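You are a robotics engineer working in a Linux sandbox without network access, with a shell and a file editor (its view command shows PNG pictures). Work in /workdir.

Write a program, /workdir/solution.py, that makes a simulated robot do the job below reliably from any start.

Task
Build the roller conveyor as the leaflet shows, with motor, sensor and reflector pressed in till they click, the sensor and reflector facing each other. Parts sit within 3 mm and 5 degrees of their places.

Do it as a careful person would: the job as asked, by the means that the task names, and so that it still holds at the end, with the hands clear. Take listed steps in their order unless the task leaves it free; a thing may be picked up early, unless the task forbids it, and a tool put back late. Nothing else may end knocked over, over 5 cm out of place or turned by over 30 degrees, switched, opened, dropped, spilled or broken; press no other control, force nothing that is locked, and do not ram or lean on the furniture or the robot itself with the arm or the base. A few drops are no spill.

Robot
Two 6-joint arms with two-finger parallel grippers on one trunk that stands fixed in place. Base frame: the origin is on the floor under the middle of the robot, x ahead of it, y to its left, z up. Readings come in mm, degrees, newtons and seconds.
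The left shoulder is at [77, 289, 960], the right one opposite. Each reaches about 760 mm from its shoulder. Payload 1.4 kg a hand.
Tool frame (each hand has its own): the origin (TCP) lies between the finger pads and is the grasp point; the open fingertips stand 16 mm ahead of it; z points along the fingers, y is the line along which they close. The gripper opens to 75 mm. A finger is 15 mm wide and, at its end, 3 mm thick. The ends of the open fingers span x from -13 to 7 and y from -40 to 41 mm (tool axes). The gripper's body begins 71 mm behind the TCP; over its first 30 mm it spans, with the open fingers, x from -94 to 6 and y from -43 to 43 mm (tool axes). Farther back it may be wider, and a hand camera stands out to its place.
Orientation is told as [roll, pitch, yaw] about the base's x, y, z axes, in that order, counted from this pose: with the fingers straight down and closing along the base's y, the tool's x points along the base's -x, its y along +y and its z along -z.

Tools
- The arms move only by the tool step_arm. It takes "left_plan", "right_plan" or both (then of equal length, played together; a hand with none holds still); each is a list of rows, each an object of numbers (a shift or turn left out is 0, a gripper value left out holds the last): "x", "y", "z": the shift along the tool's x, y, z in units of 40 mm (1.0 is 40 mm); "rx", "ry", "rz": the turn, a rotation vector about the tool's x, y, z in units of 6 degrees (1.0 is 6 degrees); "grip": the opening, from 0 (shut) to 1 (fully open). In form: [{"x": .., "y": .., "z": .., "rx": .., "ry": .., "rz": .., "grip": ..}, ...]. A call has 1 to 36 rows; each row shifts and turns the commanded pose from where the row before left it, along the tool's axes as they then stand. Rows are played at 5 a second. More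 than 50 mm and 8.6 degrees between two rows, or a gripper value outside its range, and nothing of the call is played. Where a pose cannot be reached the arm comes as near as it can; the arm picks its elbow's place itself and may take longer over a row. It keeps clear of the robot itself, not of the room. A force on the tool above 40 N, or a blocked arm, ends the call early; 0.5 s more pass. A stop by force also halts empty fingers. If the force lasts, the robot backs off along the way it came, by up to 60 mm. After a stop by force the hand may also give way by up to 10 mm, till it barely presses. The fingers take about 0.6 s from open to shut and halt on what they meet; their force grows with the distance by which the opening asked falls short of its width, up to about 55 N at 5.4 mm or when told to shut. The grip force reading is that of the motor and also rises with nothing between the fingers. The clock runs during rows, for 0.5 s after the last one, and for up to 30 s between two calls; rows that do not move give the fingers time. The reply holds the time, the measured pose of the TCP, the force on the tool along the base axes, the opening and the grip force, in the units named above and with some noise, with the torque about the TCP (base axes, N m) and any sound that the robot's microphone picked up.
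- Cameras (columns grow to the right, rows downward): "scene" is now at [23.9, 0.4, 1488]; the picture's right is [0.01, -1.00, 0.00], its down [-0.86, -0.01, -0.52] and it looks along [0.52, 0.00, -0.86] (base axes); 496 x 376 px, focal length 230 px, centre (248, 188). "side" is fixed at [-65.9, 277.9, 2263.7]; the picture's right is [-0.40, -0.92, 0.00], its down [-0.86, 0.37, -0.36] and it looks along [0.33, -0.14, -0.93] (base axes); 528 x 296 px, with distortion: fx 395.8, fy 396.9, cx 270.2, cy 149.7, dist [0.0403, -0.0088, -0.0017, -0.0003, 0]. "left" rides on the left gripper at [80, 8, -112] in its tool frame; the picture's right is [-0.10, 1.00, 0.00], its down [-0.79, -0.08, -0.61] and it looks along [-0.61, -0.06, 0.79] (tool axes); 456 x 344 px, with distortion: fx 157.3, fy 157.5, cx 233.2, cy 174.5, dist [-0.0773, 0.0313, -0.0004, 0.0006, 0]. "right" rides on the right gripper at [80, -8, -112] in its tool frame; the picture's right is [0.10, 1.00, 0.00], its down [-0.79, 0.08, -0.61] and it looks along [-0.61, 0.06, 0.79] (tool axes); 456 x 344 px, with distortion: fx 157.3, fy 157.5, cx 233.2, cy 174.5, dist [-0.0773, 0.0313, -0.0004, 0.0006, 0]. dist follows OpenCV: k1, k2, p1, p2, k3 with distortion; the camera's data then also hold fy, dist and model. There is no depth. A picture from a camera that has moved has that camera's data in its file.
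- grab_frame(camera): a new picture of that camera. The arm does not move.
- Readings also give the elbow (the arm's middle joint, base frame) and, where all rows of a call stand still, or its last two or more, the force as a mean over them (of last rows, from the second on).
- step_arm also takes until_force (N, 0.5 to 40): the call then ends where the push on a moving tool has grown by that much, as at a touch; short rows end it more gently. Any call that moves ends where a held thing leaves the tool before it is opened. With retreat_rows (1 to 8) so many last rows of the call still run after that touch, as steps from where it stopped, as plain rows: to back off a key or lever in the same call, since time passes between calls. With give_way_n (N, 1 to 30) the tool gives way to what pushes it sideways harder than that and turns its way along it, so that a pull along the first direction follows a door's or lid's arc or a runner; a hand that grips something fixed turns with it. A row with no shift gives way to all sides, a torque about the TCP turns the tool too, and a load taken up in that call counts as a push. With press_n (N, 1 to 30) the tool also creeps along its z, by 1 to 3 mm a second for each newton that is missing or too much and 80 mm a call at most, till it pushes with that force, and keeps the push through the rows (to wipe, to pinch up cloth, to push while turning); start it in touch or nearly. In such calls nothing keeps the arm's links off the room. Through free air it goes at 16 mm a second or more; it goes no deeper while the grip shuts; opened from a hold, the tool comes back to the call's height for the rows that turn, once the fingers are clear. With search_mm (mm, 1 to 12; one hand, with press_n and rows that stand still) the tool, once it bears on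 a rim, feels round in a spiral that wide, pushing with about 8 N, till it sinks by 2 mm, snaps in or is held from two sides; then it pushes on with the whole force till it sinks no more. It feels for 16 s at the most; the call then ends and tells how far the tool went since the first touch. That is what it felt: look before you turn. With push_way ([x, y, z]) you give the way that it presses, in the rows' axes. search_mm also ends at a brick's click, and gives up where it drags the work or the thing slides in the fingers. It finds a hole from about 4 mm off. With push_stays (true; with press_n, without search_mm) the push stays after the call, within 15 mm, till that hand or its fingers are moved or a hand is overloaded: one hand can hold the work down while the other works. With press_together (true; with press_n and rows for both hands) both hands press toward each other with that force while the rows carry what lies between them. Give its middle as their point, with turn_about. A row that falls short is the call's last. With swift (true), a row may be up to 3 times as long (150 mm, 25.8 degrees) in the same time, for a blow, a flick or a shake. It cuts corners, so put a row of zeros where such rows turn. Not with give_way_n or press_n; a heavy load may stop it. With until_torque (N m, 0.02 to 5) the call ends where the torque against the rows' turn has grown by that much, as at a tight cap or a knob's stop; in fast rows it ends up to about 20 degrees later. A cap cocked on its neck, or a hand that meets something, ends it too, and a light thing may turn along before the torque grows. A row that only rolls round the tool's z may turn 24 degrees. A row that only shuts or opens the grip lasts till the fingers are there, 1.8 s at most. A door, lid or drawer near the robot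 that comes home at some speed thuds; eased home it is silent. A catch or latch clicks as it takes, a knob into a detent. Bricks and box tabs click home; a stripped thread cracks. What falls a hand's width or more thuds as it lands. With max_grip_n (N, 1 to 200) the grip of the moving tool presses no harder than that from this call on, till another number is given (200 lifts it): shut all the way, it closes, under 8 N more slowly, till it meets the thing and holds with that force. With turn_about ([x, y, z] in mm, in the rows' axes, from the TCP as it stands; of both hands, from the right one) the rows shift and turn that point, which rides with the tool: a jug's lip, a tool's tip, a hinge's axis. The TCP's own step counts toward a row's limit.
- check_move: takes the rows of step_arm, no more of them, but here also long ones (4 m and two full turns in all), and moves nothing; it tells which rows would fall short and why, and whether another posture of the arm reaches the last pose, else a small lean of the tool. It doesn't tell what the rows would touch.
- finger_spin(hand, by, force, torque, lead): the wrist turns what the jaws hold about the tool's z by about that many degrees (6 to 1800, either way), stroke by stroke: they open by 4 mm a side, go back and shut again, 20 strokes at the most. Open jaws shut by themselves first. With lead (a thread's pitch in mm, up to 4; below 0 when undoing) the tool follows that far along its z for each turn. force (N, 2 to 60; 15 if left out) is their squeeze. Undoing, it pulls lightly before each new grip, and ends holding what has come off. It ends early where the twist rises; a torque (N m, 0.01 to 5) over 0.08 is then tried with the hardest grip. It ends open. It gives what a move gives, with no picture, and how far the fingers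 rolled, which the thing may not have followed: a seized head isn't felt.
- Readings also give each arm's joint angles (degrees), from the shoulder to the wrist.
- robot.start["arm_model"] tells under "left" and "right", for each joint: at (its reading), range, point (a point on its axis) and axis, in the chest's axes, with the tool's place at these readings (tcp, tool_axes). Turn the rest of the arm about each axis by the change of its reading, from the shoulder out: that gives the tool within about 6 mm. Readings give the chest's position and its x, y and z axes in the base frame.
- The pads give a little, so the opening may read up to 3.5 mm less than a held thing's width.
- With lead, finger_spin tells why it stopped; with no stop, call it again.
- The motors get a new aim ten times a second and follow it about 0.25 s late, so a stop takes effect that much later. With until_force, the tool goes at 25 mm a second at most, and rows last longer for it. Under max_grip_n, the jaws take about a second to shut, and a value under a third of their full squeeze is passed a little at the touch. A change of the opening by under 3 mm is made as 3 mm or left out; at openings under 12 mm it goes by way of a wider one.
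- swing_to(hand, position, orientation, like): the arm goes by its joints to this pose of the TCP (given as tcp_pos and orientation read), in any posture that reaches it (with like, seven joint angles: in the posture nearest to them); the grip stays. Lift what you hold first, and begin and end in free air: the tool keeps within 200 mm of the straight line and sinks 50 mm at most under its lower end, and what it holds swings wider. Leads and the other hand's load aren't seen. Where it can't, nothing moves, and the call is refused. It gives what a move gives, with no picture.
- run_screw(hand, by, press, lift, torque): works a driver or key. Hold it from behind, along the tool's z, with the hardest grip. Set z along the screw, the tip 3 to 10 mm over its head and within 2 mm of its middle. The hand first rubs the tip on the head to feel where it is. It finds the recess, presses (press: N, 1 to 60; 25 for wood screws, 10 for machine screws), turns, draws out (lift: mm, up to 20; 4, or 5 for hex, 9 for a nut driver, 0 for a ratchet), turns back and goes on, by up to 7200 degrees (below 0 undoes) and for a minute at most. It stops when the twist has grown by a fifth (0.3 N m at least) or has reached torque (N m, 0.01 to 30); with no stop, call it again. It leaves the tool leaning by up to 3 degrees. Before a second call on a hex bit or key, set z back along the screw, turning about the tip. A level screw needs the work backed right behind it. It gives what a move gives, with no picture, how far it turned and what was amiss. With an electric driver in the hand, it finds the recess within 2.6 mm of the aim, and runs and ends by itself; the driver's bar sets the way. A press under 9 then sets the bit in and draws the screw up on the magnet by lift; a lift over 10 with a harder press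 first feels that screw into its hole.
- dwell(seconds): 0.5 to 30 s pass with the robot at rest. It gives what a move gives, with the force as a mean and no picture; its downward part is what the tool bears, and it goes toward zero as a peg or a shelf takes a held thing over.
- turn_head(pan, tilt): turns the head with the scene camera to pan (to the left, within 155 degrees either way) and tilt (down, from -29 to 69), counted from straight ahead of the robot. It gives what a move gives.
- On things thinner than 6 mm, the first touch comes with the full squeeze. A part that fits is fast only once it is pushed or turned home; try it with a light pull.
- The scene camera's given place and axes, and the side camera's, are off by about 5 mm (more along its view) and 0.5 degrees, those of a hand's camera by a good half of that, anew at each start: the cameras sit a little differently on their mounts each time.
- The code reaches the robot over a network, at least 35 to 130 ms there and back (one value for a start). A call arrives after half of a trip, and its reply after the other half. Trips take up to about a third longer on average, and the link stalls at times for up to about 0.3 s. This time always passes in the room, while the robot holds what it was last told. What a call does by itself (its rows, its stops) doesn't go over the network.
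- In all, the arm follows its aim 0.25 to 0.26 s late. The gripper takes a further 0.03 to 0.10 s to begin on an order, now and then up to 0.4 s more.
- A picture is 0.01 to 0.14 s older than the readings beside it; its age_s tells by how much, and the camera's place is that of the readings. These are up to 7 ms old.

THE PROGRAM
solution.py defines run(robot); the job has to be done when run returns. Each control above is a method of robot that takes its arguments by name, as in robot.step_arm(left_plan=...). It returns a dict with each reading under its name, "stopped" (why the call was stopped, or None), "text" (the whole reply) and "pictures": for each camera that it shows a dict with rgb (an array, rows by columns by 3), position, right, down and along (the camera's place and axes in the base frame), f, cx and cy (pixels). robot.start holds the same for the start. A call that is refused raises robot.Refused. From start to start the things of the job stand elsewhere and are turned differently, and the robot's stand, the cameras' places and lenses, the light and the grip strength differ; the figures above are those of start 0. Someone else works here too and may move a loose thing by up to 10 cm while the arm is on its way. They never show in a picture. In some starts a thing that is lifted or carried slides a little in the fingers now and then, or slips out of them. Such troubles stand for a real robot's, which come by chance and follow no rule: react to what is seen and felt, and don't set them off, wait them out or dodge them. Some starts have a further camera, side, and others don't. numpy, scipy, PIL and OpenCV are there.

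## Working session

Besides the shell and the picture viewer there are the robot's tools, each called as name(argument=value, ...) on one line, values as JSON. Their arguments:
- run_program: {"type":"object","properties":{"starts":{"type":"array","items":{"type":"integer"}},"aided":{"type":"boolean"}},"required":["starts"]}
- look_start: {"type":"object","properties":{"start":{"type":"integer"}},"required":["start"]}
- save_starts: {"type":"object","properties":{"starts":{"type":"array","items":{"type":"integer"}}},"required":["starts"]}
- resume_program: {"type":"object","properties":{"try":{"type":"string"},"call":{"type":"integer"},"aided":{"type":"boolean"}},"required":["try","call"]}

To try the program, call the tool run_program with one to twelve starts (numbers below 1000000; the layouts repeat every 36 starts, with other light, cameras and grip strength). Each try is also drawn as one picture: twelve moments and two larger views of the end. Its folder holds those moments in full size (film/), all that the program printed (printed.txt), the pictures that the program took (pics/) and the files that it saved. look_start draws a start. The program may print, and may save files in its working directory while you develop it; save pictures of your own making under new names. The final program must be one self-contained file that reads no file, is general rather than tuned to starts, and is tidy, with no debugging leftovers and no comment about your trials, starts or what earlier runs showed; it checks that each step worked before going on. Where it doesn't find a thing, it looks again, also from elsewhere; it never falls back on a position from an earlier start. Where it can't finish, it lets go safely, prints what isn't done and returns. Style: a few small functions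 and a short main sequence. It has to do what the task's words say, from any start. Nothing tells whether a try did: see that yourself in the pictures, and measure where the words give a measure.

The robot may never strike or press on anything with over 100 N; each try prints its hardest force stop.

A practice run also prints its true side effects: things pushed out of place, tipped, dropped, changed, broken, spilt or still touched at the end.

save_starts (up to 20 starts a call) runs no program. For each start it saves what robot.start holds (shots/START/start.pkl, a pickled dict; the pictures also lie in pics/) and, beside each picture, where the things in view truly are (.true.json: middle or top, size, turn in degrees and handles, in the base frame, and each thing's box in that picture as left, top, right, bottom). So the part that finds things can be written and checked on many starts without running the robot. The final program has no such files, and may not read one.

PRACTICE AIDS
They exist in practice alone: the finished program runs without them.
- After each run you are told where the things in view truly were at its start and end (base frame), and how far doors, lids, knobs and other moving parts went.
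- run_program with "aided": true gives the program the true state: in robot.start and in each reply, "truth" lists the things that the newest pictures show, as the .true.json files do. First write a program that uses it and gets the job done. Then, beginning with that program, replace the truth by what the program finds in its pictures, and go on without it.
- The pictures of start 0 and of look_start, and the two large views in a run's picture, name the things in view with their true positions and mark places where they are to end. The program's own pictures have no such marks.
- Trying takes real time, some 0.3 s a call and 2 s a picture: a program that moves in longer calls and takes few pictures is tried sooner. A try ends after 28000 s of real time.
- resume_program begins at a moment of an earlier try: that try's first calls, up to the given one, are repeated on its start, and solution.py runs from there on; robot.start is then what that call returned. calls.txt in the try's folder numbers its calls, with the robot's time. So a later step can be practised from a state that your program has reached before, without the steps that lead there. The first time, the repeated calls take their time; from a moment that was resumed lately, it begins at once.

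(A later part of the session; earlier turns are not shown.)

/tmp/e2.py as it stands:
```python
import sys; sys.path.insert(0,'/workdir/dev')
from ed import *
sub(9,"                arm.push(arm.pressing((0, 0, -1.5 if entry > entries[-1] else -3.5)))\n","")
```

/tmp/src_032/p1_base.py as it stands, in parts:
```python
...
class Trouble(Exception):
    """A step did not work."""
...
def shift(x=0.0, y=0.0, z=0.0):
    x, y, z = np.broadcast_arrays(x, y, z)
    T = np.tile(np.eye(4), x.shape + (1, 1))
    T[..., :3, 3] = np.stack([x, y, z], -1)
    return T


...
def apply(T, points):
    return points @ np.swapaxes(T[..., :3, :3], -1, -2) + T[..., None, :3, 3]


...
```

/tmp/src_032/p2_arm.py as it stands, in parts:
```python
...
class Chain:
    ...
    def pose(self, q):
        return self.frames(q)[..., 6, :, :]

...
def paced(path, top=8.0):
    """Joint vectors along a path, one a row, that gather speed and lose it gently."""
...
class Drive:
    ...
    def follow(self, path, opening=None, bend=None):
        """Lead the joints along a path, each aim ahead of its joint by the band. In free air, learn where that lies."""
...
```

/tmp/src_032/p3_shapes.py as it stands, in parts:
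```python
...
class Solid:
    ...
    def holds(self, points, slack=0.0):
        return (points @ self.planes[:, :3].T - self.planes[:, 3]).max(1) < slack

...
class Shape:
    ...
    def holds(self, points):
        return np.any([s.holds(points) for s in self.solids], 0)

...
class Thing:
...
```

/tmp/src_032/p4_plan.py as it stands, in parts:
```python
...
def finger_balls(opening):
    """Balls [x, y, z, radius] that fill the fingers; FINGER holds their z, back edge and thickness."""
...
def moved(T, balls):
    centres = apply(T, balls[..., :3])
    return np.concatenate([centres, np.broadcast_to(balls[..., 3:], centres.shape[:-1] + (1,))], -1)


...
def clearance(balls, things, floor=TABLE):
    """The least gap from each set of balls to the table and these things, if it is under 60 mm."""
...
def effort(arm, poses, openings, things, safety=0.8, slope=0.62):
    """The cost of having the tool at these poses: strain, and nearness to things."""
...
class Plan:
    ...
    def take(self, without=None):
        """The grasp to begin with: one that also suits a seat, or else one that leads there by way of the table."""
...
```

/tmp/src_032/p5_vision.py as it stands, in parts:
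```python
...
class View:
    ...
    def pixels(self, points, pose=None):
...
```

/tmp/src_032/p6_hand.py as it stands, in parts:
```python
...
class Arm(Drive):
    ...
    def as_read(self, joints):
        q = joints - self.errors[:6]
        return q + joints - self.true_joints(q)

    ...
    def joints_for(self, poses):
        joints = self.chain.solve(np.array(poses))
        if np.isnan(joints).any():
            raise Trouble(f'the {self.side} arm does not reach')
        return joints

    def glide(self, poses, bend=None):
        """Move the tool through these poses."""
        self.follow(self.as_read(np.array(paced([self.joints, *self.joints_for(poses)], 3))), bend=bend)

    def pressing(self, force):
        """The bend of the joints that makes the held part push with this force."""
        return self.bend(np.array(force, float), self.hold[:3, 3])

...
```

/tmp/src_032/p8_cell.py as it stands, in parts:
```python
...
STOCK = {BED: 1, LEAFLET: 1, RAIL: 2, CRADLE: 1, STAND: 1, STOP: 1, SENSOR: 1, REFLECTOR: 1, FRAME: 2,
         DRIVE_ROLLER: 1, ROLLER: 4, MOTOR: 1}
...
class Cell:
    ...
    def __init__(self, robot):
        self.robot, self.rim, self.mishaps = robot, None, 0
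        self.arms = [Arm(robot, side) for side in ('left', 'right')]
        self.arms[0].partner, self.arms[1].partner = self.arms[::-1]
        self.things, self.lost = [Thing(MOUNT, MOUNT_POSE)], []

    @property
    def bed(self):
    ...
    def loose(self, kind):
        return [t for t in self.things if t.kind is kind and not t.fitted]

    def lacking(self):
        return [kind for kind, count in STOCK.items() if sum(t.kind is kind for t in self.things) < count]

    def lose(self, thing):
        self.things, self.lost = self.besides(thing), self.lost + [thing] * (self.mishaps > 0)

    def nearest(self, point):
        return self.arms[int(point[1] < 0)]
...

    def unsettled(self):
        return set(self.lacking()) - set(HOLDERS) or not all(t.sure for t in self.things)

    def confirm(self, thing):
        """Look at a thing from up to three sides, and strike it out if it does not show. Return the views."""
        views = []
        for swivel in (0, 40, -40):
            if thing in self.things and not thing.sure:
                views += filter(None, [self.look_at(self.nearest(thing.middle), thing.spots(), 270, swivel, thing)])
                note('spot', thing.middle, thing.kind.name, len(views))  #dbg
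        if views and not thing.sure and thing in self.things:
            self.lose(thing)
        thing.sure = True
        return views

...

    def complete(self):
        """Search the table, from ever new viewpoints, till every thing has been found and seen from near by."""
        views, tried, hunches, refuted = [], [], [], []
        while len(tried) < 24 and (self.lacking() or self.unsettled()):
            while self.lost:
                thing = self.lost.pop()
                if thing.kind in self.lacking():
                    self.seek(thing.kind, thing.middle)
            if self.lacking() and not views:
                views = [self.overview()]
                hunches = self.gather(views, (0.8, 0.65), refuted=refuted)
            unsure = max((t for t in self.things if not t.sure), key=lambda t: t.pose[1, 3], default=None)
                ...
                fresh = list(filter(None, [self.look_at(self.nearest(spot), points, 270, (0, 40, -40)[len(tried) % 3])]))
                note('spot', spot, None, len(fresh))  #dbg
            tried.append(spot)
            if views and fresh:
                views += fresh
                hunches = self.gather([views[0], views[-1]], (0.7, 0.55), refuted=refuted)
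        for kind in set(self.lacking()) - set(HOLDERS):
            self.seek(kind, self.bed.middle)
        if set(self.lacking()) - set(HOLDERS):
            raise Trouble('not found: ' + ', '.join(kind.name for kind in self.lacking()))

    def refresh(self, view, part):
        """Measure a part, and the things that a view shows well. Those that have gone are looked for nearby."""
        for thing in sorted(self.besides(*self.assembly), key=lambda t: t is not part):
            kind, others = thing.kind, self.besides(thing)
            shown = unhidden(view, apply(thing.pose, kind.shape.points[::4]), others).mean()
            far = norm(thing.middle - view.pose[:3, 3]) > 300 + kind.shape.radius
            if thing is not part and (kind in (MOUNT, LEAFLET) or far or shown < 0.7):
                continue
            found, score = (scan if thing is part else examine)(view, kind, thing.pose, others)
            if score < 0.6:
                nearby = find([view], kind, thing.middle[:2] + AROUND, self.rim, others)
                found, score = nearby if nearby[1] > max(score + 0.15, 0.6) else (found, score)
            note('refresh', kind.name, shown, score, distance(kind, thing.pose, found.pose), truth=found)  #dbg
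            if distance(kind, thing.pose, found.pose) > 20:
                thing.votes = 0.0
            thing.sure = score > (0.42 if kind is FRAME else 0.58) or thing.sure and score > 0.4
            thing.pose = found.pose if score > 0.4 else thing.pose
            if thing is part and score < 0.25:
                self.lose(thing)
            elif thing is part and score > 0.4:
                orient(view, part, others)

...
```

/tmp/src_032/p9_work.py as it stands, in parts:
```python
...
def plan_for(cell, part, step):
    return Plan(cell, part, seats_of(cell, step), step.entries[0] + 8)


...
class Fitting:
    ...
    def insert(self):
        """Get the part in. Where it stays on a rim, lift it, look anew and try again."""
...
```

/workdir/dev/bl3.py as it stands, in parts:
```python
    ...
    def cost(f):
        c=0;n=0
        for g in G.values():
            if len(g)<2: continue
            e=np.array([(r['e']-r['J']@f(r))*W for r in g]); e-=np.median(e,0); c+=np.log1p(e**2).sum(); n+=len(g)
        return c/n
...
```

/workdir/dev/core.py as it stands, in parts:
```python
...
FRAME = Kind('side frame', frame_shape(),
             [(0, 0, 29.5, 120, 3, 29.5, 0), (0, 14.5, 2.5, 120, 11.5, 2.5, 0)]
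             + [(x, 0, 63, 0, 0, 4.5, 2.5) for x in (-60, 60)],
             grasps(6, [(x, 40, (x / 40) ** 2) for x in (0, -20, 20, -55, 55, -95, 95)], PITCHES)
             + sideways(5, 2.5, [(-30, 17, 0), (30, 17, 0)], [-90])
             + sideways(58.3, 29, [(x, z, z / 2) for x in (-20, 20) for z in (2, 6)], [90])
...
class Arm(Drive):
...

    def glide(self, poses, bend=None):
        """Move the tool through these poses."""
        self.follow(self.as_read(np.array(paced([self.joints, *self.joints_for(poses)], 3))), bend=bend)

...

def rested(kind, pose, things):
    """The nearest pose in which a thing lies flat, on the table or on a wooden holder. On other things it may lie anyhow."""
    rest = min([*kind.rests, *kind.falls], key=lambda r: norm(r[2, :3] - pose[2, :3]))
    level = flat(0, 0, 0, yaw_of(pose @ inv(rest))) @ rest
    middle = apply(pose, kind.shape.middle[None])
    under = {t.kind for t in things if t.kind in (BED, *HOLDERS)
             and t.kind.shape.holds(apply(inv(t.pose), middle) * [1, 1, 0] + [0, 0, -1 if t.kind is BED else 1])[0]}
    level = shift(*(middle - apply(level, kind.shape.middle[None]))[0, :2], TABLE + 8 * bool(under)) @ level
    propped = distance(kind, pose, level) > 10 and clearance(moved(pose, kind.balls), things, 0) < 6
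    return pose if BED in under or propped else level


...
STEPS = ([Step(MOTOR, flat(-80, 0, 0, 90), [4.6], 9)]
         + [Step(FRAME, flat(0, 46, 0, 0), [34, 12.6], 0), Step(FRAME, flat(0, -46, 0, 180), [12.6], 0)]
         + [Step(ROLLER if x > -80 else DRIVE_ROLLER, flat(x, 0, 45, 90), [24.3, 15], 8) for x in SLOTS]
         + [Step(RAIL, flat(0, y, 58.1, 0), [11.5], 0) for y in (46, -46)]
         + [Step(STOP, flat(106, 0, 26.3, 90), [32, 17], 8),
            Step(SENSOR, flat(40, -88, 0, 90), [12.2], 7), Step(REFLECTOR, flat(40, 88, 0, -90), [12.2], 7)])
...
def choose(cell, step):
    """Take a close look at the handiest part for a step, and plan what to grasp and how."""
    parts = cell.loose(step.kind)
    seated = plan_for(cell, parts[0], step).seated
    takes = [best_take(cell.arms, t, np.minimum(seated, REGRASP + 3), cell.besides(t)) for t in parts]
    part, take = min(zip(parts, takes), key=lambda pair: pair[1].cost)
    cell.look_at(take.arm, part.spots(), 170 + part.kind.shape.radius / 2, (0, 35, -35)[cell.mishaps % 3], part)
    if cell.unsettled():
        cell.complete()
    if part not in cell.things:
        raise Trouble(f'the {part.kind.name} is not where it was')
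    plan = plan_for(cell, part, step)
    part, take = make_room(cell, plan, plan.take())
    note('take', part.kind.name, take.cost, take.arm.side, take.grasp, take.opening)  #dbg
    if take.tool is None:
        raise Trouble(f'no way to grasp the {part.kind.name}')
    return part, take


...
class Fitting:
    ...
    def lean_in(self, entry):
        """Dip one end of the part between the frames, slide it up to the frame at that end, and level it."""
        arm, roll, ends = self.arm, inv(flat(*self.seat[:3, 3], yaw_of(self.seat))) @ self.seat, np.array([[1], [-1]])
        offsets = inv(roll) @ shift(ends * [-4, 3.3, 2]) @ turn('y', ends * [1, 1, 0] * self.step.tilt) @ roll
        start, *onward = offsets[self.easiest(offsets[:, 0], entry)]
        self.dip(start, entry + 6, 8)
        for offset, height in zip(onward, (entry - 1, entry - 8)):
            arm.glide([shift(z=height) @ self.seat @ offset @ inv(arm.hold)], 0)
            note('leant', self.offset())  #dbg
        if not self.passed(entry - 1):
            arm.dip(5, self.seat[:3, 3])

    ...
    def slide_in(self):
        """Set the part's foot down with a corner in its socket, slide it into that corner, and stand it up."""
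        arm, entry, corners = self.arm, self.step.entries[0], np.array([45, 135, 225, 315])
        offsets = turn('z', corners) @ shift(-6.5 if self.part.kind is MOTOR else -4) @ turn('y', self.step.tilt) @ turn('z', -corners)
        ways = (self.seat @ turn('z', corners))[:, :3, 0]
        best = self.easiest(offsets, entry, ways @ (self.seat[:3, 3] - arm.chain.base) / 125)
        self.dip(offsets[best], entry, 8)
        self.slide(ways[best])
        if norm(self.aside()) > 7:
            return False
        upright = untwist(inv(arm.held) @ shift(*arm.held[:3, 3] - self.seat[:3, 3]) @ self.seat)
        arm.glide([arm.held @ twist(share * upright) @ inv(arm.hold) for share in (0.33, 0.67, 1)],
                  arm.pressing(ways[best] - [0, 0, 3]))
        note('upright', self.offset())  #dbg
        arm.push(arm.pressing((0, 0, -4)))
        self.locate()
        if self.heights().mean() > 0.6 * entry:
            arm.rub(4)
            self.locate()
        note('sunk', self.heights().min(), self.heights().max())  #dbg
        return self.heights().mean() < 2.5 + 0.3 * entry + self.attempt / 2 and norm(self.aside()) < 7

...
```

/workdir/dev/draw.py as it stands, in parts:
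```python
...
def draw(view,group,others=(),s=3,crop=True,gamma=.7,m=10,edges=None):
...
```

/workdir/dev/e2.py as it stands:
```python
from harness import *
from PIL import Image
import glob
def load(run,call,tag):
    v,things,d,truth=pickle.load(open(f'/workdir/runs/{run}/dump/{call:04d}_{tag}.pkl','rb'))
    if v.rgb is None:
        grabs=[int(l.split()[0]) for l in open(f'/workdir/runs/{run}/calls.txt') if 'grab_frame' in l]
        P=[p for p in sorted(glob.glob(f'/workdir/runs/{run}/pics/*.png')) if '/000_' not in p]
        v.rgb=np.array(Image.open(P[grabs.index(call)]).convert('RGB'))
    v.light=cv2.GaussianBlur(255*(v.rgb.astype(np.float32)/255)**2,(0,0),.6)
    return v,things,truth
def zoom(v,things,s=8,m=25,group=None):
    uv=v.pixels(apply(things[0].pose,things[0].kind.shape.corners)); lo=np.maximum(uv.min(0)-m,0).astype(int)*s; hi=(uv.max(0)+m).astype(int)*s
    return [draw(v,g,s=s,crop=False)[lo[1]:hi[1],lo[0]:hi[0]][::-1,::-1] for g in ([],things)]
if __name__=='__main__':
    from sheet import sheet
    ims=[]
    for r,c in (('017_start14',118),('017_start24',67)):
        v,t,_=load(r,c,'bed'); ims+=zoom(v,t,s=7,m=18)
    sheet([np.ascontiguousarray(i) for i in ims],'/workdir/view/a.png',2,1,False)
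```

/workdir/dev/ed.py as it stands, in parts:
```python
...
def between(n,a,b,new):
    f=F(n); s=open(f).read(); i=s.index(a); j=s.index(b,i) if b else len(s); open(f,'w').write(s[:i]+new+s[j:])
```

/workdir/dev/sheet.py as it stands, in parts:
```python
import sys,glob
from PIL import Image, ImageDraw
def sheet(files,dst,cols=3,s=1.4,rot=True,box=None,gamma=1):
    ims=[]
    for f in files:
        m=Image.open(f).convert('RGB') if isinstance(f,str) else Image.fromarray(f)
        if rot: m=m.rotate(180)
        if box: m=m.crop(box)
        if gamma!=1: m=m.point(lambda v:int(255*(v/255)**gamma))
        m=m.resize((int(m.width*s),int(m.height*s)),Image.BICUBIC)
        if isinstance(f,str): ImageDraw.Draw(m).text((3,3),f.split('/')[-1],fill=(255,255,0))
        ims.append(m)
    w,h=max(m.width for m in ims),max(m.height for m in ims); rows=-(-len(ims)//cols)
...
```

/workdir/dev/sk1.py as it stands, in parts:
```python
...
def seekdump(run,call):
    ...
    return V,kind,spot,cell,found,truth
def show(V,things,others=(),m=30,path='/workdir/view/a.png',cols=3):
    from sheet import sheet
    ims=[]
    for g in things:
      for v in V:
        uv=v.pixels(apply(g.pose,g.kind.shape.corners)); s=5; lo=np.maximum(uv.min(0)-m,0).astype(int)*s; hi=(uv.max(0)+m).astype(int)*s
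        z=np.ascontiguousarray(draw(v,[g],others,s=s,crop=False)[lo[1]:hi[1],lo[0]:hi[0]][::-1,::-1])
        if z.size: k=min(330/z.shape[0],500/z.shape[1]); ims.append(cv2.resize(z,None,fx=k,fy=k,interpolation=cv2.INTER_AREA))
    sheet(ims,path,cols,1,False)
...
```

```bash
cd /workdir; cat src/p4_plan.py; sed -n '/^FRAME = Kind/,$p' src/p3_shapes.py
```

```text
# ---------------------------------------------------------------- where a hand can go

Bulk = namedtuple('Bulk', 'bulk')
FINGER = [(14.5, -7, 3), (8, -12, 4.3), (0, -16, 5.7), (-11, -24, 7.7), (-23, -35, 12.5), (-36, -49, 18), (-48, -72, 23)]
SWEPT = 6.0                                      # room, in mm, that the bulky parts of an arm keep


def finger_balls(opening):
    """Balls [x, y, z, radius] that fill the fingers; FINGER holds their z, back edge and thickness."""
    balls = np.array([(x, side, z, thick / 2) for z, back, thick in FINGER for side in (-1, 1)
                      for x in np.linspace(back + thick / 2, 5.5 - thick / 2, int((5 - back) / max(thick, 7)) + 2)])
    balls = np.tile(balls, np.shape(opening) + (1, 1))
    balls[..., 1] *= np.expand_dims(opening, -1) / 2 + balls[..., 3]
    return balls


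BODY_BALLS = np.array([(x, y, z, 13) for x in range(-84, 0, 20) for y in (-32, -11, 11, 32) for z in (-68, -92)]
                      + [(80, 0, -112, 20), (55, 0, -120, 14), (30, 0, -120, 14), (-44, 0, -130, 45)], float)
BULKY = 7 + len(BODY_BALLS)                      # so many of an arm's balls are not its fingers'


def moved(T, balls):
    centres = apply(T, balls[..., :3])
    return np.concatenate([centres, np.broadcast_to(balls[..., 3:], centres.shape[:-1] + (1,))], -1)


def arm_balls(chain, q, opening):
    """Balls that fill the arm from the elbow to the fingertips."""
    F = chain.frames(q)
    links = [moved(F[..., 2, :, :], np.array([(x, 0, 60.0, 45) for x in range(60, 250, 45)])),
             moved(F[..., 4, :, :], np.array([(0, 0, 0.0, 42), (45, 0, 0, 38)])), moved(F[..., 6, :, :], BODY_BALLS)]
    links = np.concatenate(links, -2) + [0, 0, 0, SWEPT]
    return np.concatenate([links, moved(F[..., 6, :, :], finger_balls(opening))], -2)


def clearance(balls, things, floor=TABLE):
    """The least gap from each set of balls to the table and these things, if it is under 60 mm."""
    P, r = balls[..., :3].reshape(-1, 3), balls[..., 3].ravel()
    gaps = np.minimum(P[:, 2] - floor - r, 60)
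    for thing in things:
        local, bulk = apply(inv(thing.pose), P), thing.kind.bulk
        reach = (np.abs(bulk[:, :3]) + bulk[:, 3:6] + bulk[:, 6:]).max(0)
        near = np.flatnonzero((np.abs(local) - reach).max(1) - r < gaps)
        for box in bulk:
            d = np.abs(local[near] - box[:3]) - box[3:6]
            gaps[near] = np.minimum(gaps[near], norm(np.maximum(d, 0), axis=1) + np.minimum(d.max(1), 0) - box[6] - r[near])
    return gaps.reshape(balls.shape[:-1]).min(-1)


def screened(eyes, points, things):
    """The share of these points that the things' bulk hides from each eye."""
    hidden = np.zeros((len(eyes), len(points)), bool)
    for thing in things:
        a, b = apply(inv(thing.pose), eyes)[:, None], apply(inv(thing.pose), points)
        for box in thing.kind.bulk:
            t = np.array([(box[:3] + side * (box[3:6] + 0.8 * box[6]) - a) / (b - a + 1e-9) for side in (-1, 1)])
            hidden |= np.maximum(t.min(0).max(-1), 0) < np.minimum(t.max(0).min(-1), 0.98)
    return hidden.mean(1)


GUARDED = np.array([(91, 9, -122, 20, 0), (0, 18, -57, 24, 1), (-36, 0, -52, 53, 0), (-80, 21, -78, 37, 0), (-79, 4, -64, 38, 1),
                    (-1, -4, 9, 25, 1), (1, 7, -29, 24, 1), (-52, 0, -125, 47, 0)], float)      # balls; some ride on a finger
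KEEP_OUT = Thing(Bulk(np.array([(0, 0, 827, 147, 430, 27, 0)])), np.eye(4))


def off_mount(arm, q, openings):
    """The gap between a hand and the robot's mount by the robot's own reckoning. It refuses to close that."""
    balls = GUARDED[:, :4] + np.multiply.outer(np.outer(openings / 2, GUARDED[:, 4]), [0, 1, 0, 0])
    return clearance(moved(arm.model.pose(arm.as_read(q)), np.hstack([balls, balls * [1, -1, 1, 1]])), [KEEP_OUT], 0)


def strain(chain, q):
    """Grows as joints come near their limits or the arm gets straight; infinite beyond."""
    low = np.maximum(chain.low + 5, [-100, -35, -66, -180, -70, -180])
    room = np.minimum(q - low, np.minimum(chain.high - 5, [100, 100, 80, 0, 70, 180]) - q)
    cost = np.maximum(1 - room / [18, 18, 21, 18, 18, 18], 0) ** 2 @ [4, 4, 24, 4, 4, 4] + (q[..., 5] / 120) ** 2 / 2
    return np.where((room > 0).all(-1), cost, np.inf)


def effort(arm, poses, openings, things, safety=0.8, slope=0.62):
    """The cost of having the tool at these poses: strain, and nearness to things."""
    q = arm.chain.solve(poses).reshape(-1, 6)
    openings = np.broadcast_to(openings, poses.shape[:-2]).ravel()
    cost = strain(arm.chain, q)
    cost[np.abs(poses[..., 2, 1]).ravel() > slope] = np.inf      # one finger would be under the part
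    reached = np.flatnonzero(np.isfinite(cost))
    shaky = [t for t in things if t.kind in (FRAME, STOP, *POSTS) and not t.fitted]
    for some in np.split(reached, range(500, len(reached), 500)):
        balls = arm_balls(arm.chain, q[some], openings[some])
        gaps = clearance(balls, things) - safety
        cost[some] += np.where(gaps > -3, 3 * np.maximum(1 - gaps / 4.2, 0) ** 2 - 12 * np.minimum(gaps, 0), np.inf)
        some, bulky = some[gaps > -3], balls[gaps > -3, :BULKY]
        way_down = np.hstack([bulky + [0, 0, height, 0] for height in (0, 30, 60)])
        cost[some] += 18 * np.maximum(1 - clearance(way_down, shaky, 0) / 22, 0) ** 2
        some = some[(bulky[..., 0] - bulky[..., 3]).min(1) < 230]
        cost[some] += 14 * np.maximum(1 - off_mount(arm, q[some], openings[some]) / 15, 0) ** 2
    return cost.reshape(poses.shape[:-2])


# ---------------------------------------------------------------- which grasp takes a part to its place

REGRASP, HAND_OVER = 6.0, 30.0                   # the costs of setting a part down again and of passing it to the other hand

Take = namedtuple('Take', 'cost arm grasp tool opening')


def opened(width, margin):
    return np.minimum(width + 2 * margin, 75)


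def best_take(arms, part, after, things):
    """The cheapest way to grasp the part, given what each arm and grasp will cost afterwards."""
    kind, best = part.kind, Take(np.inf, arms[0], 0, None, None)
    exact = part.pose @ kind.grips
    pads = exact @ shift(z=PAD)
    about = flat(*pads[:, :3, 3].T, np.degrees(np.arctan2(pads[:, 0, 1], -pads[:, 1, 1])))
    drawbacks = kind.costs + 8 * screened((exact @ shift(80, 0, -112))[:, :3, 3], part.spots(), things)
    np.add.at(drawbacks, part.failed, 3)
    for lean, skew, extra in kind.slack:
        tools = about @ turn('z', skew) @ turn('x', lean) @ inv(about) @ exact
        for (arm, later), (margin, penalty) in itertools.product(zip(arms, after), ((10, 0), (5, 1))):
            cost = later + drawbacks + extra + penalty
            worth = np.flatnonzero(cost < best.cost)
            wide = opened(kind.widths[worth], margin + abs(skew) / 3 + abs(lean) / 5)
            cost = cost[worth] + effort(arm, tools[worth], wide, things + [part])
            if (cost < best.cost).any():
                i = cost.argmin()
                best = Take(cost[i], arm, worth[i], tools[worth[i]], wide[i])
    return best


def put_costs(arms, kind, places, things):
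    """The cost of letting go at each of these poses of the part, by place, arm and grasp."""
    return np.stack([effort(arm, places[:, None] @ kind.grips, opened(kind.widths, 4), things) for arm in arms], 1)


def free_places(part, things, rim):
    """Poses in which the part could be set down: for each turn and each strip of the table, where there is most room."""
    x, y = np.moveaxis(np.mgrid[250:601:25, -475:575:25], 0, -1).reshape(-1, 7, 6, 2).swapaxes(0, 1).reshape(7, -1, 2).T
    planes, balls, places = Solid('table', rim[::20, :2], 0, 1).planes[:-2], part.kind.balls, [np.zeros((0, 4, 4))]
    rests = [r for r in part.kind.rests if r[2, 2] > 0.9 or r[2, 2] > part.pose[2, 2] - 0.5 and norm(r[2, :3] - part.pose[2, :3]) < 1.7]
    for rest, yaw in itertools.product(rests, range(0, 360, 30)):
        poses = flat(x, y, TABLE, yaw) @ rest
        spread = moved(poses, balls[::len(balls) // 24])
        room = clearance(spread, things, 0)
        inside = (planes[:, 3] - apply(poses, balls[::len(balls) // 12, :3]) @ planes[:, :3].T).min((-1, -2))
        worth = np.where((room > 18) & (inside > 35), room + np.minimum(inside, 80) / 4 - np.hypot(x - 370, y) / 8, -np.inf)
        places.append(poses[worth.argmax(0), np.arange(7)][np.isfinite(worth.max(0))])
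    return np.concatenate(places)


class Plan:
    """What it costs to bring a part to one of its seats, from each way of holding it."""

    def __init__(self, cell, part, seats, entry):
        self.arms, self.things, self.rim = cell.arms, cell.besides(part), cell.rim
        self.part, self.seats, self.entry = part, seats, entry
        grips, openings = part.kind.grips, opened(part.kind.widths, 4)
        self.seated = np.array([self.seating(arm, grips, openings).min(0) for arm in self.arms])

    def seating(self, arm, tools, openings, safety=0.8):
        """The cost of putting the part in, by seat and grasp."""
        poses = self.seats[:, None] @ tools
        above = arm.chain.solve(shift(z=self.entry) @ poses)
        loose = 4 * (openings > 50)      # held by its ends, a part may roll in the fingers
        return effort(arm, poses, openings, self.things, safety) + strain(arm.chain, above) / 2 + loose

    def detours(self):
        """Poses for letting go over the table, the cost of going on from each, and the cost of that way by grasp."""
        kind, spots = self.part.kind, free_places(self.part, self.things, self.rim)
        again = put_costs(self.arms, kind, spots, self.things) + kind.costs + REGRASP
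        places = np.concatenate([spots @ tip for tip, _ in kind.tips])
        extra = np.repeat([cost for _, cost in kind.tips], len(spots))
        puts, held = put_costs(self.arms, kind, places, self.things), np.inf
        for _ in range(3):
            onward = np.tile((again + np.minimum(held, self.seated)).min((1, 2)), len(kind.tips)) + extra
            held = (puts + onward[:, None, None]).min(0, initial=np.inf)
        return places, onward, held

    def take(self, without=None):
        """The grasp to begin with: one that also suits a seat, or else one that leads there by way of the table."""
        things = [t for t in self.things if t is not without]
        take = best_take(self.arms, self.part, self.seated, things)
        if take.cost > REGRASP + 3:
            take = best_take(self.arms, self.part, np.minimum(self.seated, self.detours[2]), things)
        if take.cost > HAND_OVER and self.part.kind.falls and self.part.pose[2, 2] < 0.9:
            take = min(take, best_take(self.arms, self.part, (HAND_OVER, HAND_OVER), things), key=lambda t: t.cost)
        return take

    def meeting(self, arm):
        """A pose in the air in which the other hand can best take the part from this one, and its grasp."""
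        kind, other = self.part.kind, arm.partner
        x, y, z, yaw, roll = (v.ravel() for v in np.meshgrid((330, 420), (-90, 0, 90), (110, 170), range(0, 360, 20), (-55, -40, 40, 55)))
        poses = flat(x, y, TABLE + z, yaw) @ turn('x', roll)
        giving = effort(arm, poses @ inv(arm.hold), arm.width, self.things, 15, 0.85) + z / 60
        giving[clearance(moved(poses, kind.balls[::4]), self.things) < 25] = np.inf
        onward = np.minimum(self.seated, self.detours[2])[self.arms.index(other)] + kind.costs
        useful, best = np.flatnonzero(np.isfinite(onward)), (np.inf, None, None)
        for i in np.argsort(giving)[:60]:
            if giving[i] < best[0]:
                tools, body = poses[i] @ kind.grips[useful], arm.body([arm.chain.solve(poses[i] @ inv(arm.hold))])
                cost = giving[i] + onward[useful] + effort(other, tools, 50, self.things, 15, 0.85)
                cost += strain(other.chain, other.chain.solve(tools @ shift(z=-60)))
                for j in np.flatnonzero(cost < best[0]):
                    room = clearance(arm_balls(other.chain, other.chain.solve(tools[j]), 50), [body], 0)
                    best = min(best, (cost[j] + 40 * (1 - room / 60) ** 2, i, useful[j]))
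        note('meeting', best[0])  #dbg
        if np.isinf(best[0]):
            raise Trouble(f'no way to pass the {kind.name} to the other hand')
        return poses[best[1]], best[2]
FRAME = Kind('side frame', frame_shape(),
             [(0, 0, 29.5, 120, 3, 29.5, 0), (0, 14.5, 2.5, 120, 11.5, 2.5, 0)]
             + [(x, 0, 63, 0, 0, 4.5, 2.5) for x in (-60, 60)],
             grasps(6, [(x, 40, (x / 40) ** 2) for x in (0, -20, 20, -55, 55, -95, 95)], PITCHES)
             + sideways(5, 2.5, [(-30, 17, 0), (30, 17, 0)], [-90])
             + sideways(58.3, 29, [(x, z, z / 2) for x in (-20, 20) for z in (2, 6)], [90])
             + grasps(64.5, [(-20, 10, 4), (20, 10, 4)], PITCHES, facing=shift(0, 16.4, 31) @ turn('x', 110.2)),
             give(LEANS, SKEWS))
RAIL = Kind('guide rail', Shape([box('yellow', 95, 7, (0, 16))] + [rod('hole', x, 0, 3, -0.1, 16.1) for x in (-60, 60)],
                                hole(-60, 0, 16.1, 3) + hole(60, 0, 16.1, 3)),
            [(0, 0, 8, 95, 7, 8, 0)],
            grasps(14, [(x, z, (x / 30) ** 2 + 2 * (z > 11)) for x in (0, -30, 30, -70, 70) for z in (11, 14)], PITCHES)
            + sideways(16, 8, [(-45, 3, 0), (45, 3, 0)]),
            give(LEANS, SKEWS), half_turn=True)
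ROLLERS = ROLLER, DRIVE_ROLLER = tuple(
    Kind(name, roller_shape(colour), [(0, 0, 0, 34, 0, 0, 11), (0, 0, 0, 50, 0, 0, 2.5)],
         grasps(22, [(x, z, (x / 15) ** 2 + (z / 3) ** 2) for x in (0, -25, 25) for z in (0, 2.5, 4.5)], PITCHES),
         give(LEANS + [-38, 38], SKEWS + [-45, 45], 0.5), [shift(z=11)], [tipped(a, 0) for a in (-20, 20)], True)
    for name, colour in (('steel roller', 'steel'), ('drive roller', 'green')))
STOP = Kind('end stop', Shape([box('red', 56, 1.8, (14, 59.8)), box('red', 41.4, 7, (0, 14)),
                               box('black', 30, 5.5, (42, 60))], step=4),
            [(0, 0, 37, 56, 2, 23, 0), (0, 0, 7, 41.5, 7, 7, 0), (0, 0, 51, 30, 5.5, 9, 0)],
            grasps(11, [(x, 50, (x / 15) ** 2) for x in (0, -18, 18)], PITCHES) + grasps(3.6, [(-47, 50, 9), (47, 50, 9)], PITCHES)
            + sideways(60, 30, [(-21, 3, 0), (21, 3, 0)]), give(LEANS, SKEWS), half_turn=True)
MOTOR = Kind('motor', motor_shape(), [(0, 0, 15, 20, 14, 15, 0), (31, 0, 21, 3, 8, 8, 4)],
             grasps(28, [(0, 20, 0)], STEEP_PITCHES)
             + grasps(57, [(0, 0, 1)], ALL_ROUND, facing=flat(8.5, 0, 19, 90))
             + [g for s in (-90, 90) for g in grasps(30, [(0, 3, 0)], STEEP_PITCHES, facing=shift(z=15) @ turn('x', s))],
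             give(LEANS[:5], SKEWS), [np.eye(4), shift(z=31.7) @ turn('y', -5.1) @ turn('x', 180)]
             + [shift(z=14) @ turn('x', s) for s in (-90, 90)],
             [tipped(a, 14) for a in (-25, -12, 12, 25)])
SENSOR = Kind('sensor', post_shape(box('blue', 13, 10, (74, 104)), box('paper', (-9.3, 0.5), 2.9, (104, 104.2)),
                                   Solid('paper', [(0.5, -7.7), (11.4, 0), (0.5, 7.7)], 104, 104.2)),
              POST_BULK + [(1, 0, 89, 14, 10, 15, 0)],
              grasps(20, [(0, 88, 0)], STEEP_PITCHES) + SHAFT_GRASPS
              + grasps(27, [(0.5, 92, 1)], STEEP_PITCHES, (90, 270)), give([0, -6, 6]),
              [np.eye(4)] + lying('x', -91.3, 91.3) + lying('y', -89.3, 88.5))
REFLECTOR = Kind('reflector', post_shape(box('black', 5, 14, (74, 104)), box('red', (5, 7), 13, (75, 103))),
                 POST_BULK + [(1, 0, 89, 6, 14, 15, 0)],
                 grasps(28, [(0, 88, 0.5)], STEEP_PITCHES) + SHAFT_GRASPS
                 + grasps(12, [(1, 88, 0)], STEEP_PITCHES, (90, 270)), give([0, -6, 6]),
                 [np.eye(4)] + lying('x', -88.3, 88.3) + lying('y', -94.4, 93.2))
FRAME.falls = [shift(z=3) @ turn('x', 90), shift(z=26.1) @ turn('x', -110.2)]
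STOP.falls = [shift(z=7) @ turn('x', angle) for angle in (-91.7, 91.7)]
RAIL.falls = [shift(z=7) @ turn('x', angle) for angle in (-90, 90)]
POSTS = SENSOR, REFLECTOR
LEAFLET.twins, MOTOR.twins = [np.eye(4)], [shift(z=15) @ turn('x', a) @ shift(z=-15) for a in (0, 90, 180, 270)]
MOTOR.marking, SENSOR.marking, REFLECTOR.marking = ('steel', 'black'), ('paper', 'blue'), ('red', 'black')
RAIL.marking = 'yellow', 'hole'


class Thing:
    def __init__(self, kind, pose):
        self.kind, self.pose = kind, pose
        self.fitted = False
        self.sure = kind in (BED, LEAFLET, MOUNT)      # others have to be seen from near by first
        self.votes = 0.0         # for each of its twins, from close views
        self.failed = []         # grasps that did not work on it
        self.tries = 0           # how often it has been lowered onto its seat

    @property
    def middle(self):
        return apply(self.pose, self.kind.shape.middle[None])[0]

    def spots(self, count=12):
        """Some points spread over the thing."""
        points = self.kind.shape.points
        return apply(self.pose, points[np.linspace(0, len(points) - 1, count).astype(int)])
```

```bash
cd /workdir/dev; cat > sk2.py <<'EOF'
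from sk1 import *
from sheet import sheet
ims=[]
for a in sys.argv[1:]:
    r,c=a.split(':'); V,kind,spot,cell,found,truth=seekdump(r.replace('s','_start'),int(c))
    t=min((t for t in truth if KINDS.get(t['name']) is kind),key=lambda t:norm(np.array(t['centre'])-spot))
    for v in V:
        uv=v.pixels(np.array(t['centre'],float)[None])[0]; m=kind.shape.radius*v.f[0]/norm(v.pose[:3,3]-t['centre'])*1.15+8; s=4
        lo=np.maximum(uv-m,0).astype(int)*s; hi=(uv+m).astype(int)*s
        z=np.ascontiguousarray(draw(v,[found] if found else [],cell.things,s=s,crop=False)[lo[1]:hi[1],lo[0]:hi[0]][::-1,::-1])
        k=min(400/z.shape[0],400/z.shape[1]); ims.append(cv2.resize(z,None,fx=k,fy=k,interpolation=cv2.INTER_AREA))
sheet(ims,'/workdir/view/a.png',3,1,False)
EOF
python sk2.py 032s64:217 032s55:319 032s41:333
```

```text
(no output)
```

View /workdir/view/a.png

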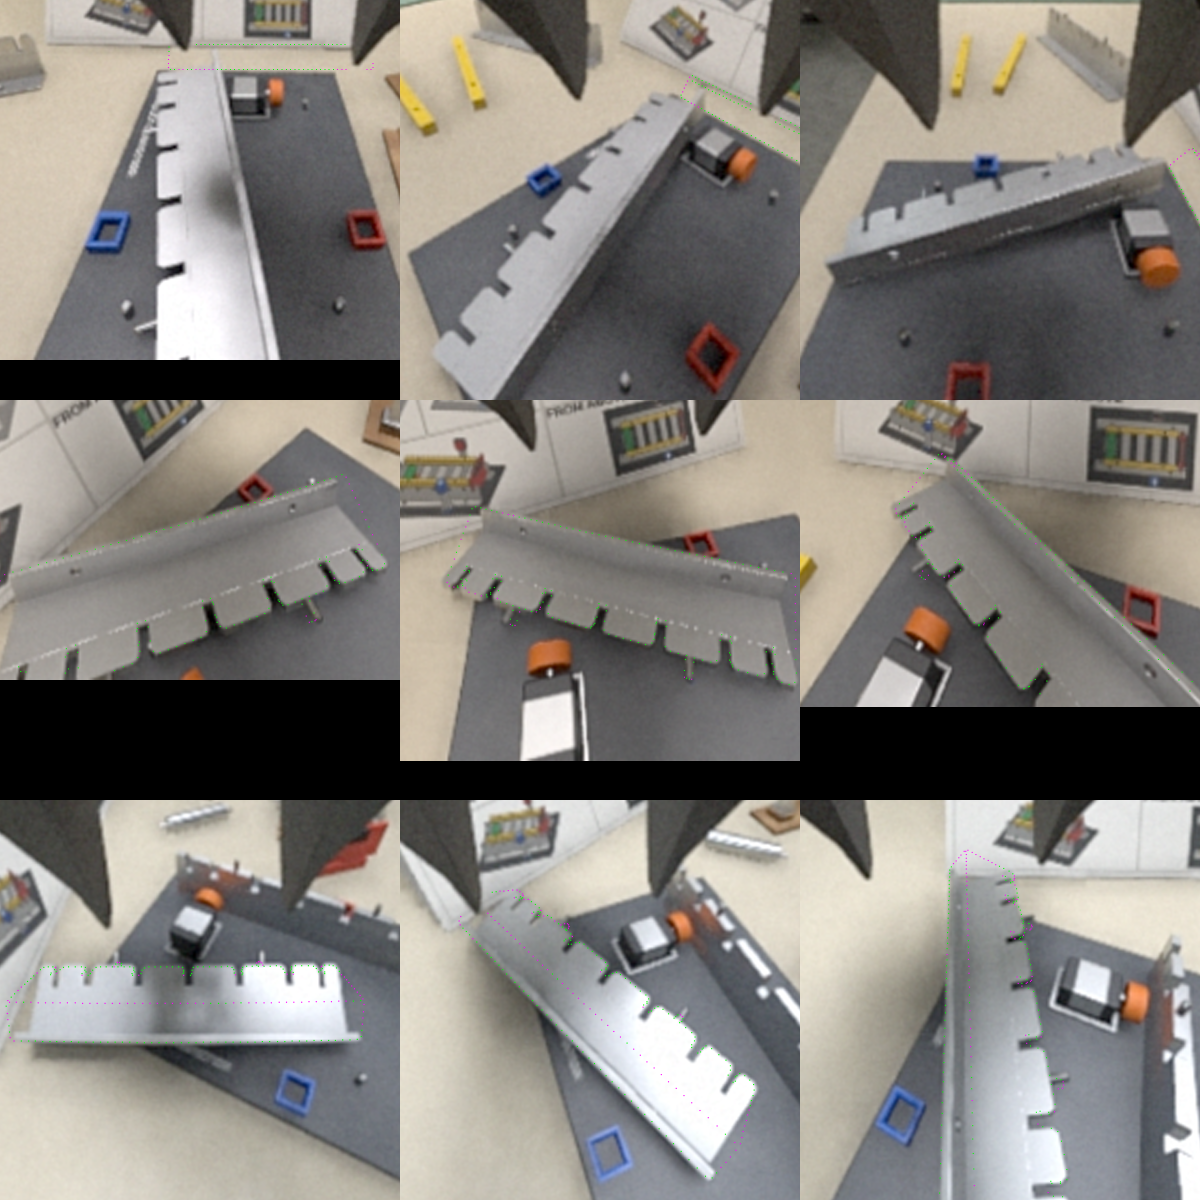

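```bash
cd /workdir/dev; grep -n "\.sure\|complete(\|unsettled" ../src/*.py | cut -c1-140; ./E <<'EOF'
sub(6,'''    def glide(self, poses, bend=None):
        """Move the tool through these poses."""
        self.follow(self.as_read(np.array(paced([self.joints, *self.joints_for(poses)], 3))), bend=bend)''',
'''    def glide(self, poses, bend=None, pace=3):
        """Move the tool through these poses, by so many degrees a row at most. In quick turns the wrist falls behind."""
        self.follow(self.as_read(np.array(paced([self.joints, *self.joints_for(poses)], pace))), bend=bend)''')
sub(9,'''            arm.glide([shift(z=height) @ self.seat @ offset @ inv(arm.hold)], 0)''','''            arm.glide([shift(z=height) @ self.seat @ offset @ inv(arm.hold)], 0, 0.5)''')
sub(9,'''                  arm.pressing(ways[best] - [0, 0, 3]))''','''                  arm.pressing(ways[best] - [0, 0, 3]), 0.8)''')
sub(3,'''        self.sure = kind in (BED, LEAFLET, MOUNT)      # others have to be seen from near by first
''','''        self.belief = float(kind in (BED, LEAFLET, MOUNT))      # that it is there; it grows with each close view
''')
sub(3,'''    @property
    def middle(self):''','''    @property
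    def sure(self):
        return self.belief > 0.2

    @property
    def middle(self):''')
sub(8,'''        thing.sure = True
        return views''','''        thing.belief = 1
        return views''')
sub(8,'''            thing.sure = True
            self.things''','''            thing.belief = 1
            self.things''')
sub(8,'''            thing.sure = score > (0.42 if kind is FRAME else 0.58) or thing.sure and score > 0.4
''','''            thing.belief = np.clip(thing.belief + score - {FRAME: 0.22, ROLLER: 0.3}.get(kind, 0.38), 0, 0.4) * (score > 0.3)
''')
sub(8,'''        self.things, self.lost = [Thing(MOUNT, MOUNT_POSE)], []
''','''        self.things, self.lost = [Thing(MOUNT, MOUNT_POSE)], []
        self.put_off = set()      # kinds that have been searched for in vain, and are not needed yet
''')
sub(8,'''        return [kind for kind, count in STOCK.items() if sum(t.kind is kind for t in self.things) < count]''',
'''        return [kind for kind in STOCK if kind not in self.put_off and sum(t.kind is kind for t in self.things) < STOCK[kind]]''')
sub(8,'''self.lost + [thing] * (self.mishaps > 0)
''','''self.lost + [thing] * (self.mishaps > 0)
        self.put_off.discard(thing.kind)
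''')
between(8,'    def unsettled(self):','    def confirm','')
sub(8,'''    def complete(self):
        """Search the table, from ever new viewpoints, till every thing has been found and seen from near by."""
        views, tried, hunches, refuted = [], [], [], []
        while len(tried) < 24 and (self.lacking() or self.unsettled()):''','''    def complete(self, wanted):
        """Search the table, from ever new viewpoints, till every thing has been found and seen from near by."""
        views, tried, hunches, refuted = [], [], [], []
        if not self.loose(wanted):
            self.put_off.discard(wanted)
        while len(tried) < 24:''')
sub(8,'''        if set(self.lacking()) - set(HOLDERS):
            raise Trouble('not found: ' + ', '.join(kind.name for kind in self.lacking()))''','''        self.put_off.update(self.lacking())
        if not self.loose(wanted):
            raise Trouble(f'no {wanted.name} is to be found')''')
sub(9,'''    if cell.unsettled():
        cell.complete()
''','''    cell.complete(step.kind)
''')
sub(9,'cell.complete()','cell.complete(step.kind)')
sub(9,'''    parts = cell.loose(step.kind)
    seated''','''    parts = cell.loose(step.kind)
    parts = [t for t in parts if lies_on(cell.bed, t.middle)] or parts
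    seated''')
sub(7,'''    middle = apply(pose, kind.shape.middle[None])
    under = {t.kind for t in things if t.kind in (BED, *HOLDERS)
             and t.kind.shape.holds(apply(inv(t.pose), middle) * [1, 1, 0] + [0, 0, -1 if t.kind is BED else 1])[0]}
''','''    middle = apply(pose, kind.shape.middle[None])
    under = {t.kind for t in things if t.kind in (BED, *HOLDERS) and lies_on(t, middle[0])}
''')
sub(7,'''def rested(kind''','''def lies_on(plate, point):
    return plate.kind.shape.holds(apply(inv(plate.pose), point[None]) * [1, 1, 0] + [0, 0, -1 if plate.kind is BED else 1])[0]


def rested(kind''')
sub(4,'''            cost = cost[worth] + effort(arm, tools[worth], wide, things + [part])
''','''            cost = cost[worth] + effort(arm, tools[worth], wide, things + [part])
            for opening in np.linspace(wide, kind.widths[worth], 4)[1:]:
                cost[clearance(moved(tools[worth], finger_balls(opening)), fitted, 0) < -2] = np.inf
''')
sub(4,'''    exact = part.pose @ kind.grips
''','''    exact, fitted = part.pose @ kind.grips, [t for t in things if t.fitted and norm(t.middle - part.middle) < 250]
''')
EOF
grep -n "def paced" -A8 ../src/p*.py; grep -n "def apply" -A4 ../src/p1_base.py; sed -n '/    def complete/,/    def refresh/p' ../src/p8_cell.py
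```

```text
../src/p3_shapes.py:263:        self.sure = kind in (BED, LEAFLET, MOUNT)      # others have to be seen from near by first
../src/p8_cell.py:94:    def unsettled(self):
../src/p8_cell.py:95:        return set(self.lacking()) - set(HOLDERS) or not all(t.sure for t in self.things)
../src/p8_cell.py:101:            if thing in self.things and not thing.sure:
../src/p8_cell.py:104:        if views and not thing.sure and thing in self.things:
../src/p8_cell.py:106:        thing.sure = True
../src/p8_cell.py:118:            thing.sure = True
../src/p8_cell.py:121:    def complete(self):
../src/p8_cell.py:124:        while len(tried) < 24 and (self.lacking() or self.unsettled()):
../src/p8_cell.py:132:            unsure = max((t for t in self.things if not t.sure), key=lambda t: t.pose[1, 3], default=None)
../src/p8_cell.py:167:            thing.sure = score > (0.42 if kind is FRAME else 0.58) or thing.sure and score > 0.4
../src/p9_work.py:74:    if cell.unsettled():
../src/p9_work.py:75:        cell.complete()
../src/p9_work.py:92:    if not part.sure or norm(apply(part.pose, part.kind.shape.corners) - apply(expected, part.kind.shape.corners), axis
../src/p9_work.py:554:                cell.complete()
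../src/p2_arm.py:71:def paced(path, top=8.0):
../src/p2_arm.py-72-    """Joint vectors along a path, one a row, that gather speed and lose it gently."""
../src/p2_arm.py-73-    path = np.array(path)
../src/p2_arm.py-74-    way = np.r_[0, np.cumsum(np.abs(np.diff(path, axis=0) * [1, 1, 1, 1.3, 1.3, 0.9]).max(1) + 1e-9)]
../src/p2_arm.py-75-    steps = [0.5]
../src/p2_arm.py-76-    while 2 * sum(steps) < way[-1]:
../src/p2_arm.py-77-        steps.append(min(steps[-1] + 1.3, top))
../src/p2_arm.py-78-    marks = np.cumsum(steps + steps[::-1] if way[-1] > 0.6 else [1])
../src/p2_arm.py-79-    return list(np.array([np.interp(marks * way[-1] / marks[-1], way, joint) for joint in path.T]).T)
56:def apply(T, points):
57-    return points @ np.swapaxes(T[..., :3, :3], -1, -2) + T[..., None, :3, 3]
58-
59-
60-def yaw_of(T):
    def complete(self, wanted):
        """Search the table, from ever new viewpoints, till every thing has been found and seen from near by."""
        views, tried, hunches, refuted = [], [], [], []
        if not self.loose(wanted):
            self.put_off.discard(wanted)
        while len(tried) < 24:
            while self.lost:
                thing = self.lost.pop()
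                if thing.kind in self.lacking():
                    self.seek(thing.kind, thing.middle)
            if self.lacking() and not views:
                views = [self.overview()]
                hunches = self.gather(views, (0.8, 0.65), refuted=refuted)
            unsure = max((t for t in self.things if not t.sure), key=lambda t: t.pose[1, 3], default=None)
            if unsure:
                spot, fresh = unsure.middle, self.confirm(unsure)
                refuted += [unsure] * (unsure not in self.things)
            elif not self.lacking():
                break
            else:
                spot = next(p for p in [*hunches, *self.blind_spots(views)] if all(norm(p - other) > 70 for other in tried))
                points = spot + np.c_[circle(0, 0, 25, 8), np.zeros(8)]
                fresh = list(filter(None, [self.look_at(self.nearest(spot), points, 270, (0, 40, -40)[len(tried) % 3])]))
                note('spot', spot, None, len(fresh))  #dbg
            tried.append(spot)
            if views and fresh:
                views += fresh
                hunches = self.gather([views[0], views[-1]], (0.7, 0.55), refuted=refuted)
        for kind in set(self.lacking()) - set(HOLDERS):
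            self.seek(kind, self.bed.middle)
        self.put_off.update(self.lacking())
        if not self.loose(wanted):
            raise Trouble(f'no {wanted.name} is to be found')

    def refresh(self, view, part):
```

```bash
cd /workdir/dev; cat > ph1.py <<'EOF'
import glob,re,collections,numpy as np
D=collections.defaultdict(list)
for f in glob.glob('../runs/0[23][0-9]_start*/notes.txt'):
    if f[8:11]<'026': continue
    for l in open(f):
        m=re.search(r'refresh (.*?) (\d\.\d\d) (-?\d\.\d\d) ([\d.]+) off \[(.*)\]',l)
        if m: D[m[1],np.linalg.norm(np.array(m[5].split(),float))>35].append(float(m[3]))
for k in sorted(D): print(k,len(D[k]),np.percentile(D[k],[1,5,25,50,75,95,100]).round(2))
EOF
python ph1.py
```

```text
('cradle', np.False_) 390 [0.71 0.83 1.02 1.11 1.19 1.29 1.36]
('drive roller', np.False_) 307 [0.43 0.73 1.04 1.17 1.27 1.34 1.41]
('drive roller', np.True_) 4 [-0.1  -0.03  0.35  0.56  0.62  0.65  0.66]
('end stop', np.False_) 437 [0.72 0.84 0.96 1.02 1.08 1.16 1.26]
('guide rail', np.False_) 634 [0.91 0.99 1.15 1.23 1.3  1.38 1.43]
('guide rail', np.True_) 1 [0.27 0.27 0.27 0.27 0.27 0.27 0.27]
('motor', np.False_) 430 [0.65 0.77 0.9  0.98 1.06 1.16 1.27]
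('motor', np.True_) 1 [-0.61 -0.61 -0.61 -0.61 -0.61 -0.61 -0.61]
('reflector', np.False_) 600 [0.37 0.56 0.76 0.87 0.94 1.02 1.08]
('reflector', np.True_) 23 [-0.8  -0.77  0.22  0.66  0.71  0.76  0.78]
('sensor', np.False_) 514 [0.28 0.63 0.76 0.83 0.9  1.02 1.1 ]
('sensor', np.True_) 19 [-0.67 -0.62  0.18  0.56  0.63  0.66  0.75]
('side frame', np.False_) 654 [0.36 0.49 0.65 0.78 0.88 0.99 1.09]
('side frame', np.True_) 9 [0.15 0.21 0.36 0.42 0.56 0.61 0.63]
('stand', np.False_) 419 [0.84 0.93 1.07 1.13 1.17 1.24 1.3 ]
('stand', np.True_) 2 [-0.16 -0.16 -0.15 -0.14 -0.12 -0.11 -0.11]
('steel roller', np.False_) 1390 [0.42 0.52 0.68 0.79 0.88 0.97 1.12]
('steel roller', np.True_) 48 [-0.19 -0.01  0.38  0.44  0.49  0.71  0.75]
```

```bash
cd /workdir/runs; grep -E "refresh steel roller" 02[6-9]_start*/notes.txt 03*_start*/notes.txt | python3 -c "
import sys,re,collections
D=collections.defaultdict(list)
for l in sys.stdin:
    m=re.search(r'^(.*?)/notes.txt:(\d+) .*refresh (.*?) (\d\.\d\d) (-?\d\.\d\d) ([\d.]+) off \[(.*)\]',l)
    if m and sum(float(x)**2 for x in m[7].split())>35**2: D[m[1]].append(f'{m[2]}:{m[5]}')
for k,v in D.items(): print(k,' '.join(v[:14]))"
```

```text
026_start1 69:0.37
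026_start4 65:0.57 67:0.51 71:0.46 73:0.27
028_start1 54:0.43 533:0.38 545:0.30 549:0.37
029_start1 81:0.43 84:0.42 90:0.48 466:0.46 538:0.42 594:0.44 754:0.40 776:0.45 779:0.53 781:0.52 798:0.01 822:0.45 824:0.37
029_start22 70:0.54 410:-0.33
029_start4 88:0.25
029_start7 548:-0.03
030_start24 352:-0.02
030_start28 82:0.35 85:0.41 88:0.39
030_start35 95:0.62 498:0.71 501:0.75
032_start37 565:0.42 568:0.48 571:0.38
032_start41 98:0.71 382:0.73 472:0.65
032_start48 129:0.49
032_start66 84:0.45 87:0.45 90:0.49 96:0.31 99:0.43 102:0.44 105:0.39 108:0.48
```

```bash
cd /workdir/dev; ./E <<'EOF'
sub(8,'''            thing.belief = np.clip(thing.belief + score - {FRAME: 0.22, ROLLER: 0.3}.get(kind, 0.38), 0, 0.4) * (score > 0.3)
''','''            thing.belief = 1 if score > (0.42 if kind is FRAME else 0.58) else thing.belief - 3.3 * max(0.4 - score, 0)
''')
sub(3,'return self.belief > 0.2','return self.belief > 0')
sub(3,"# that it is there; it grows with each close view","# that it is there: a clear view from near by makes it 1")
EOF
cat > d4.py <<'EOF'
from sk1 import *
import time
# closing sweep check on the roller against the wall, and timing
V,kind,spot,cell,found,truth=seekdump('032_start39',381); cell.put_off=set()
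for t in cell.things: t.__dict__.pop('sure',None); t.belief=1
cell.things.append(found); t0=time.time(); k=plan_for(cell,found,STEPS[3]).take(); print(k.cost,k.grasp,k.opening,time.time()-t0)
V,kind,spot,cell,found,truth=seekdump('032_start48',379)
cell.things.append(found); t0=time.time(); k=plan_for(cell,found,STEPS[3]).take(); print(k.cost,k.grasp,k.opening,time.time()-t0, lies_on(cell.bed,found.middle))
EOF
python d4.py; cd ..; cat > solution.py <<'EOF'
import sys; sys.path.insert(0,'/workdir/dev')
def run(robot):
    from harness import job
    job(robot,troubles=8)
EOF
rm -rf /tmp/src_033; cp -r src /tmp/src_033
```

```text
inf 0 None 18.496254444122314
0.08189401288194063 6 42.0 0.8627774715423584 True
```

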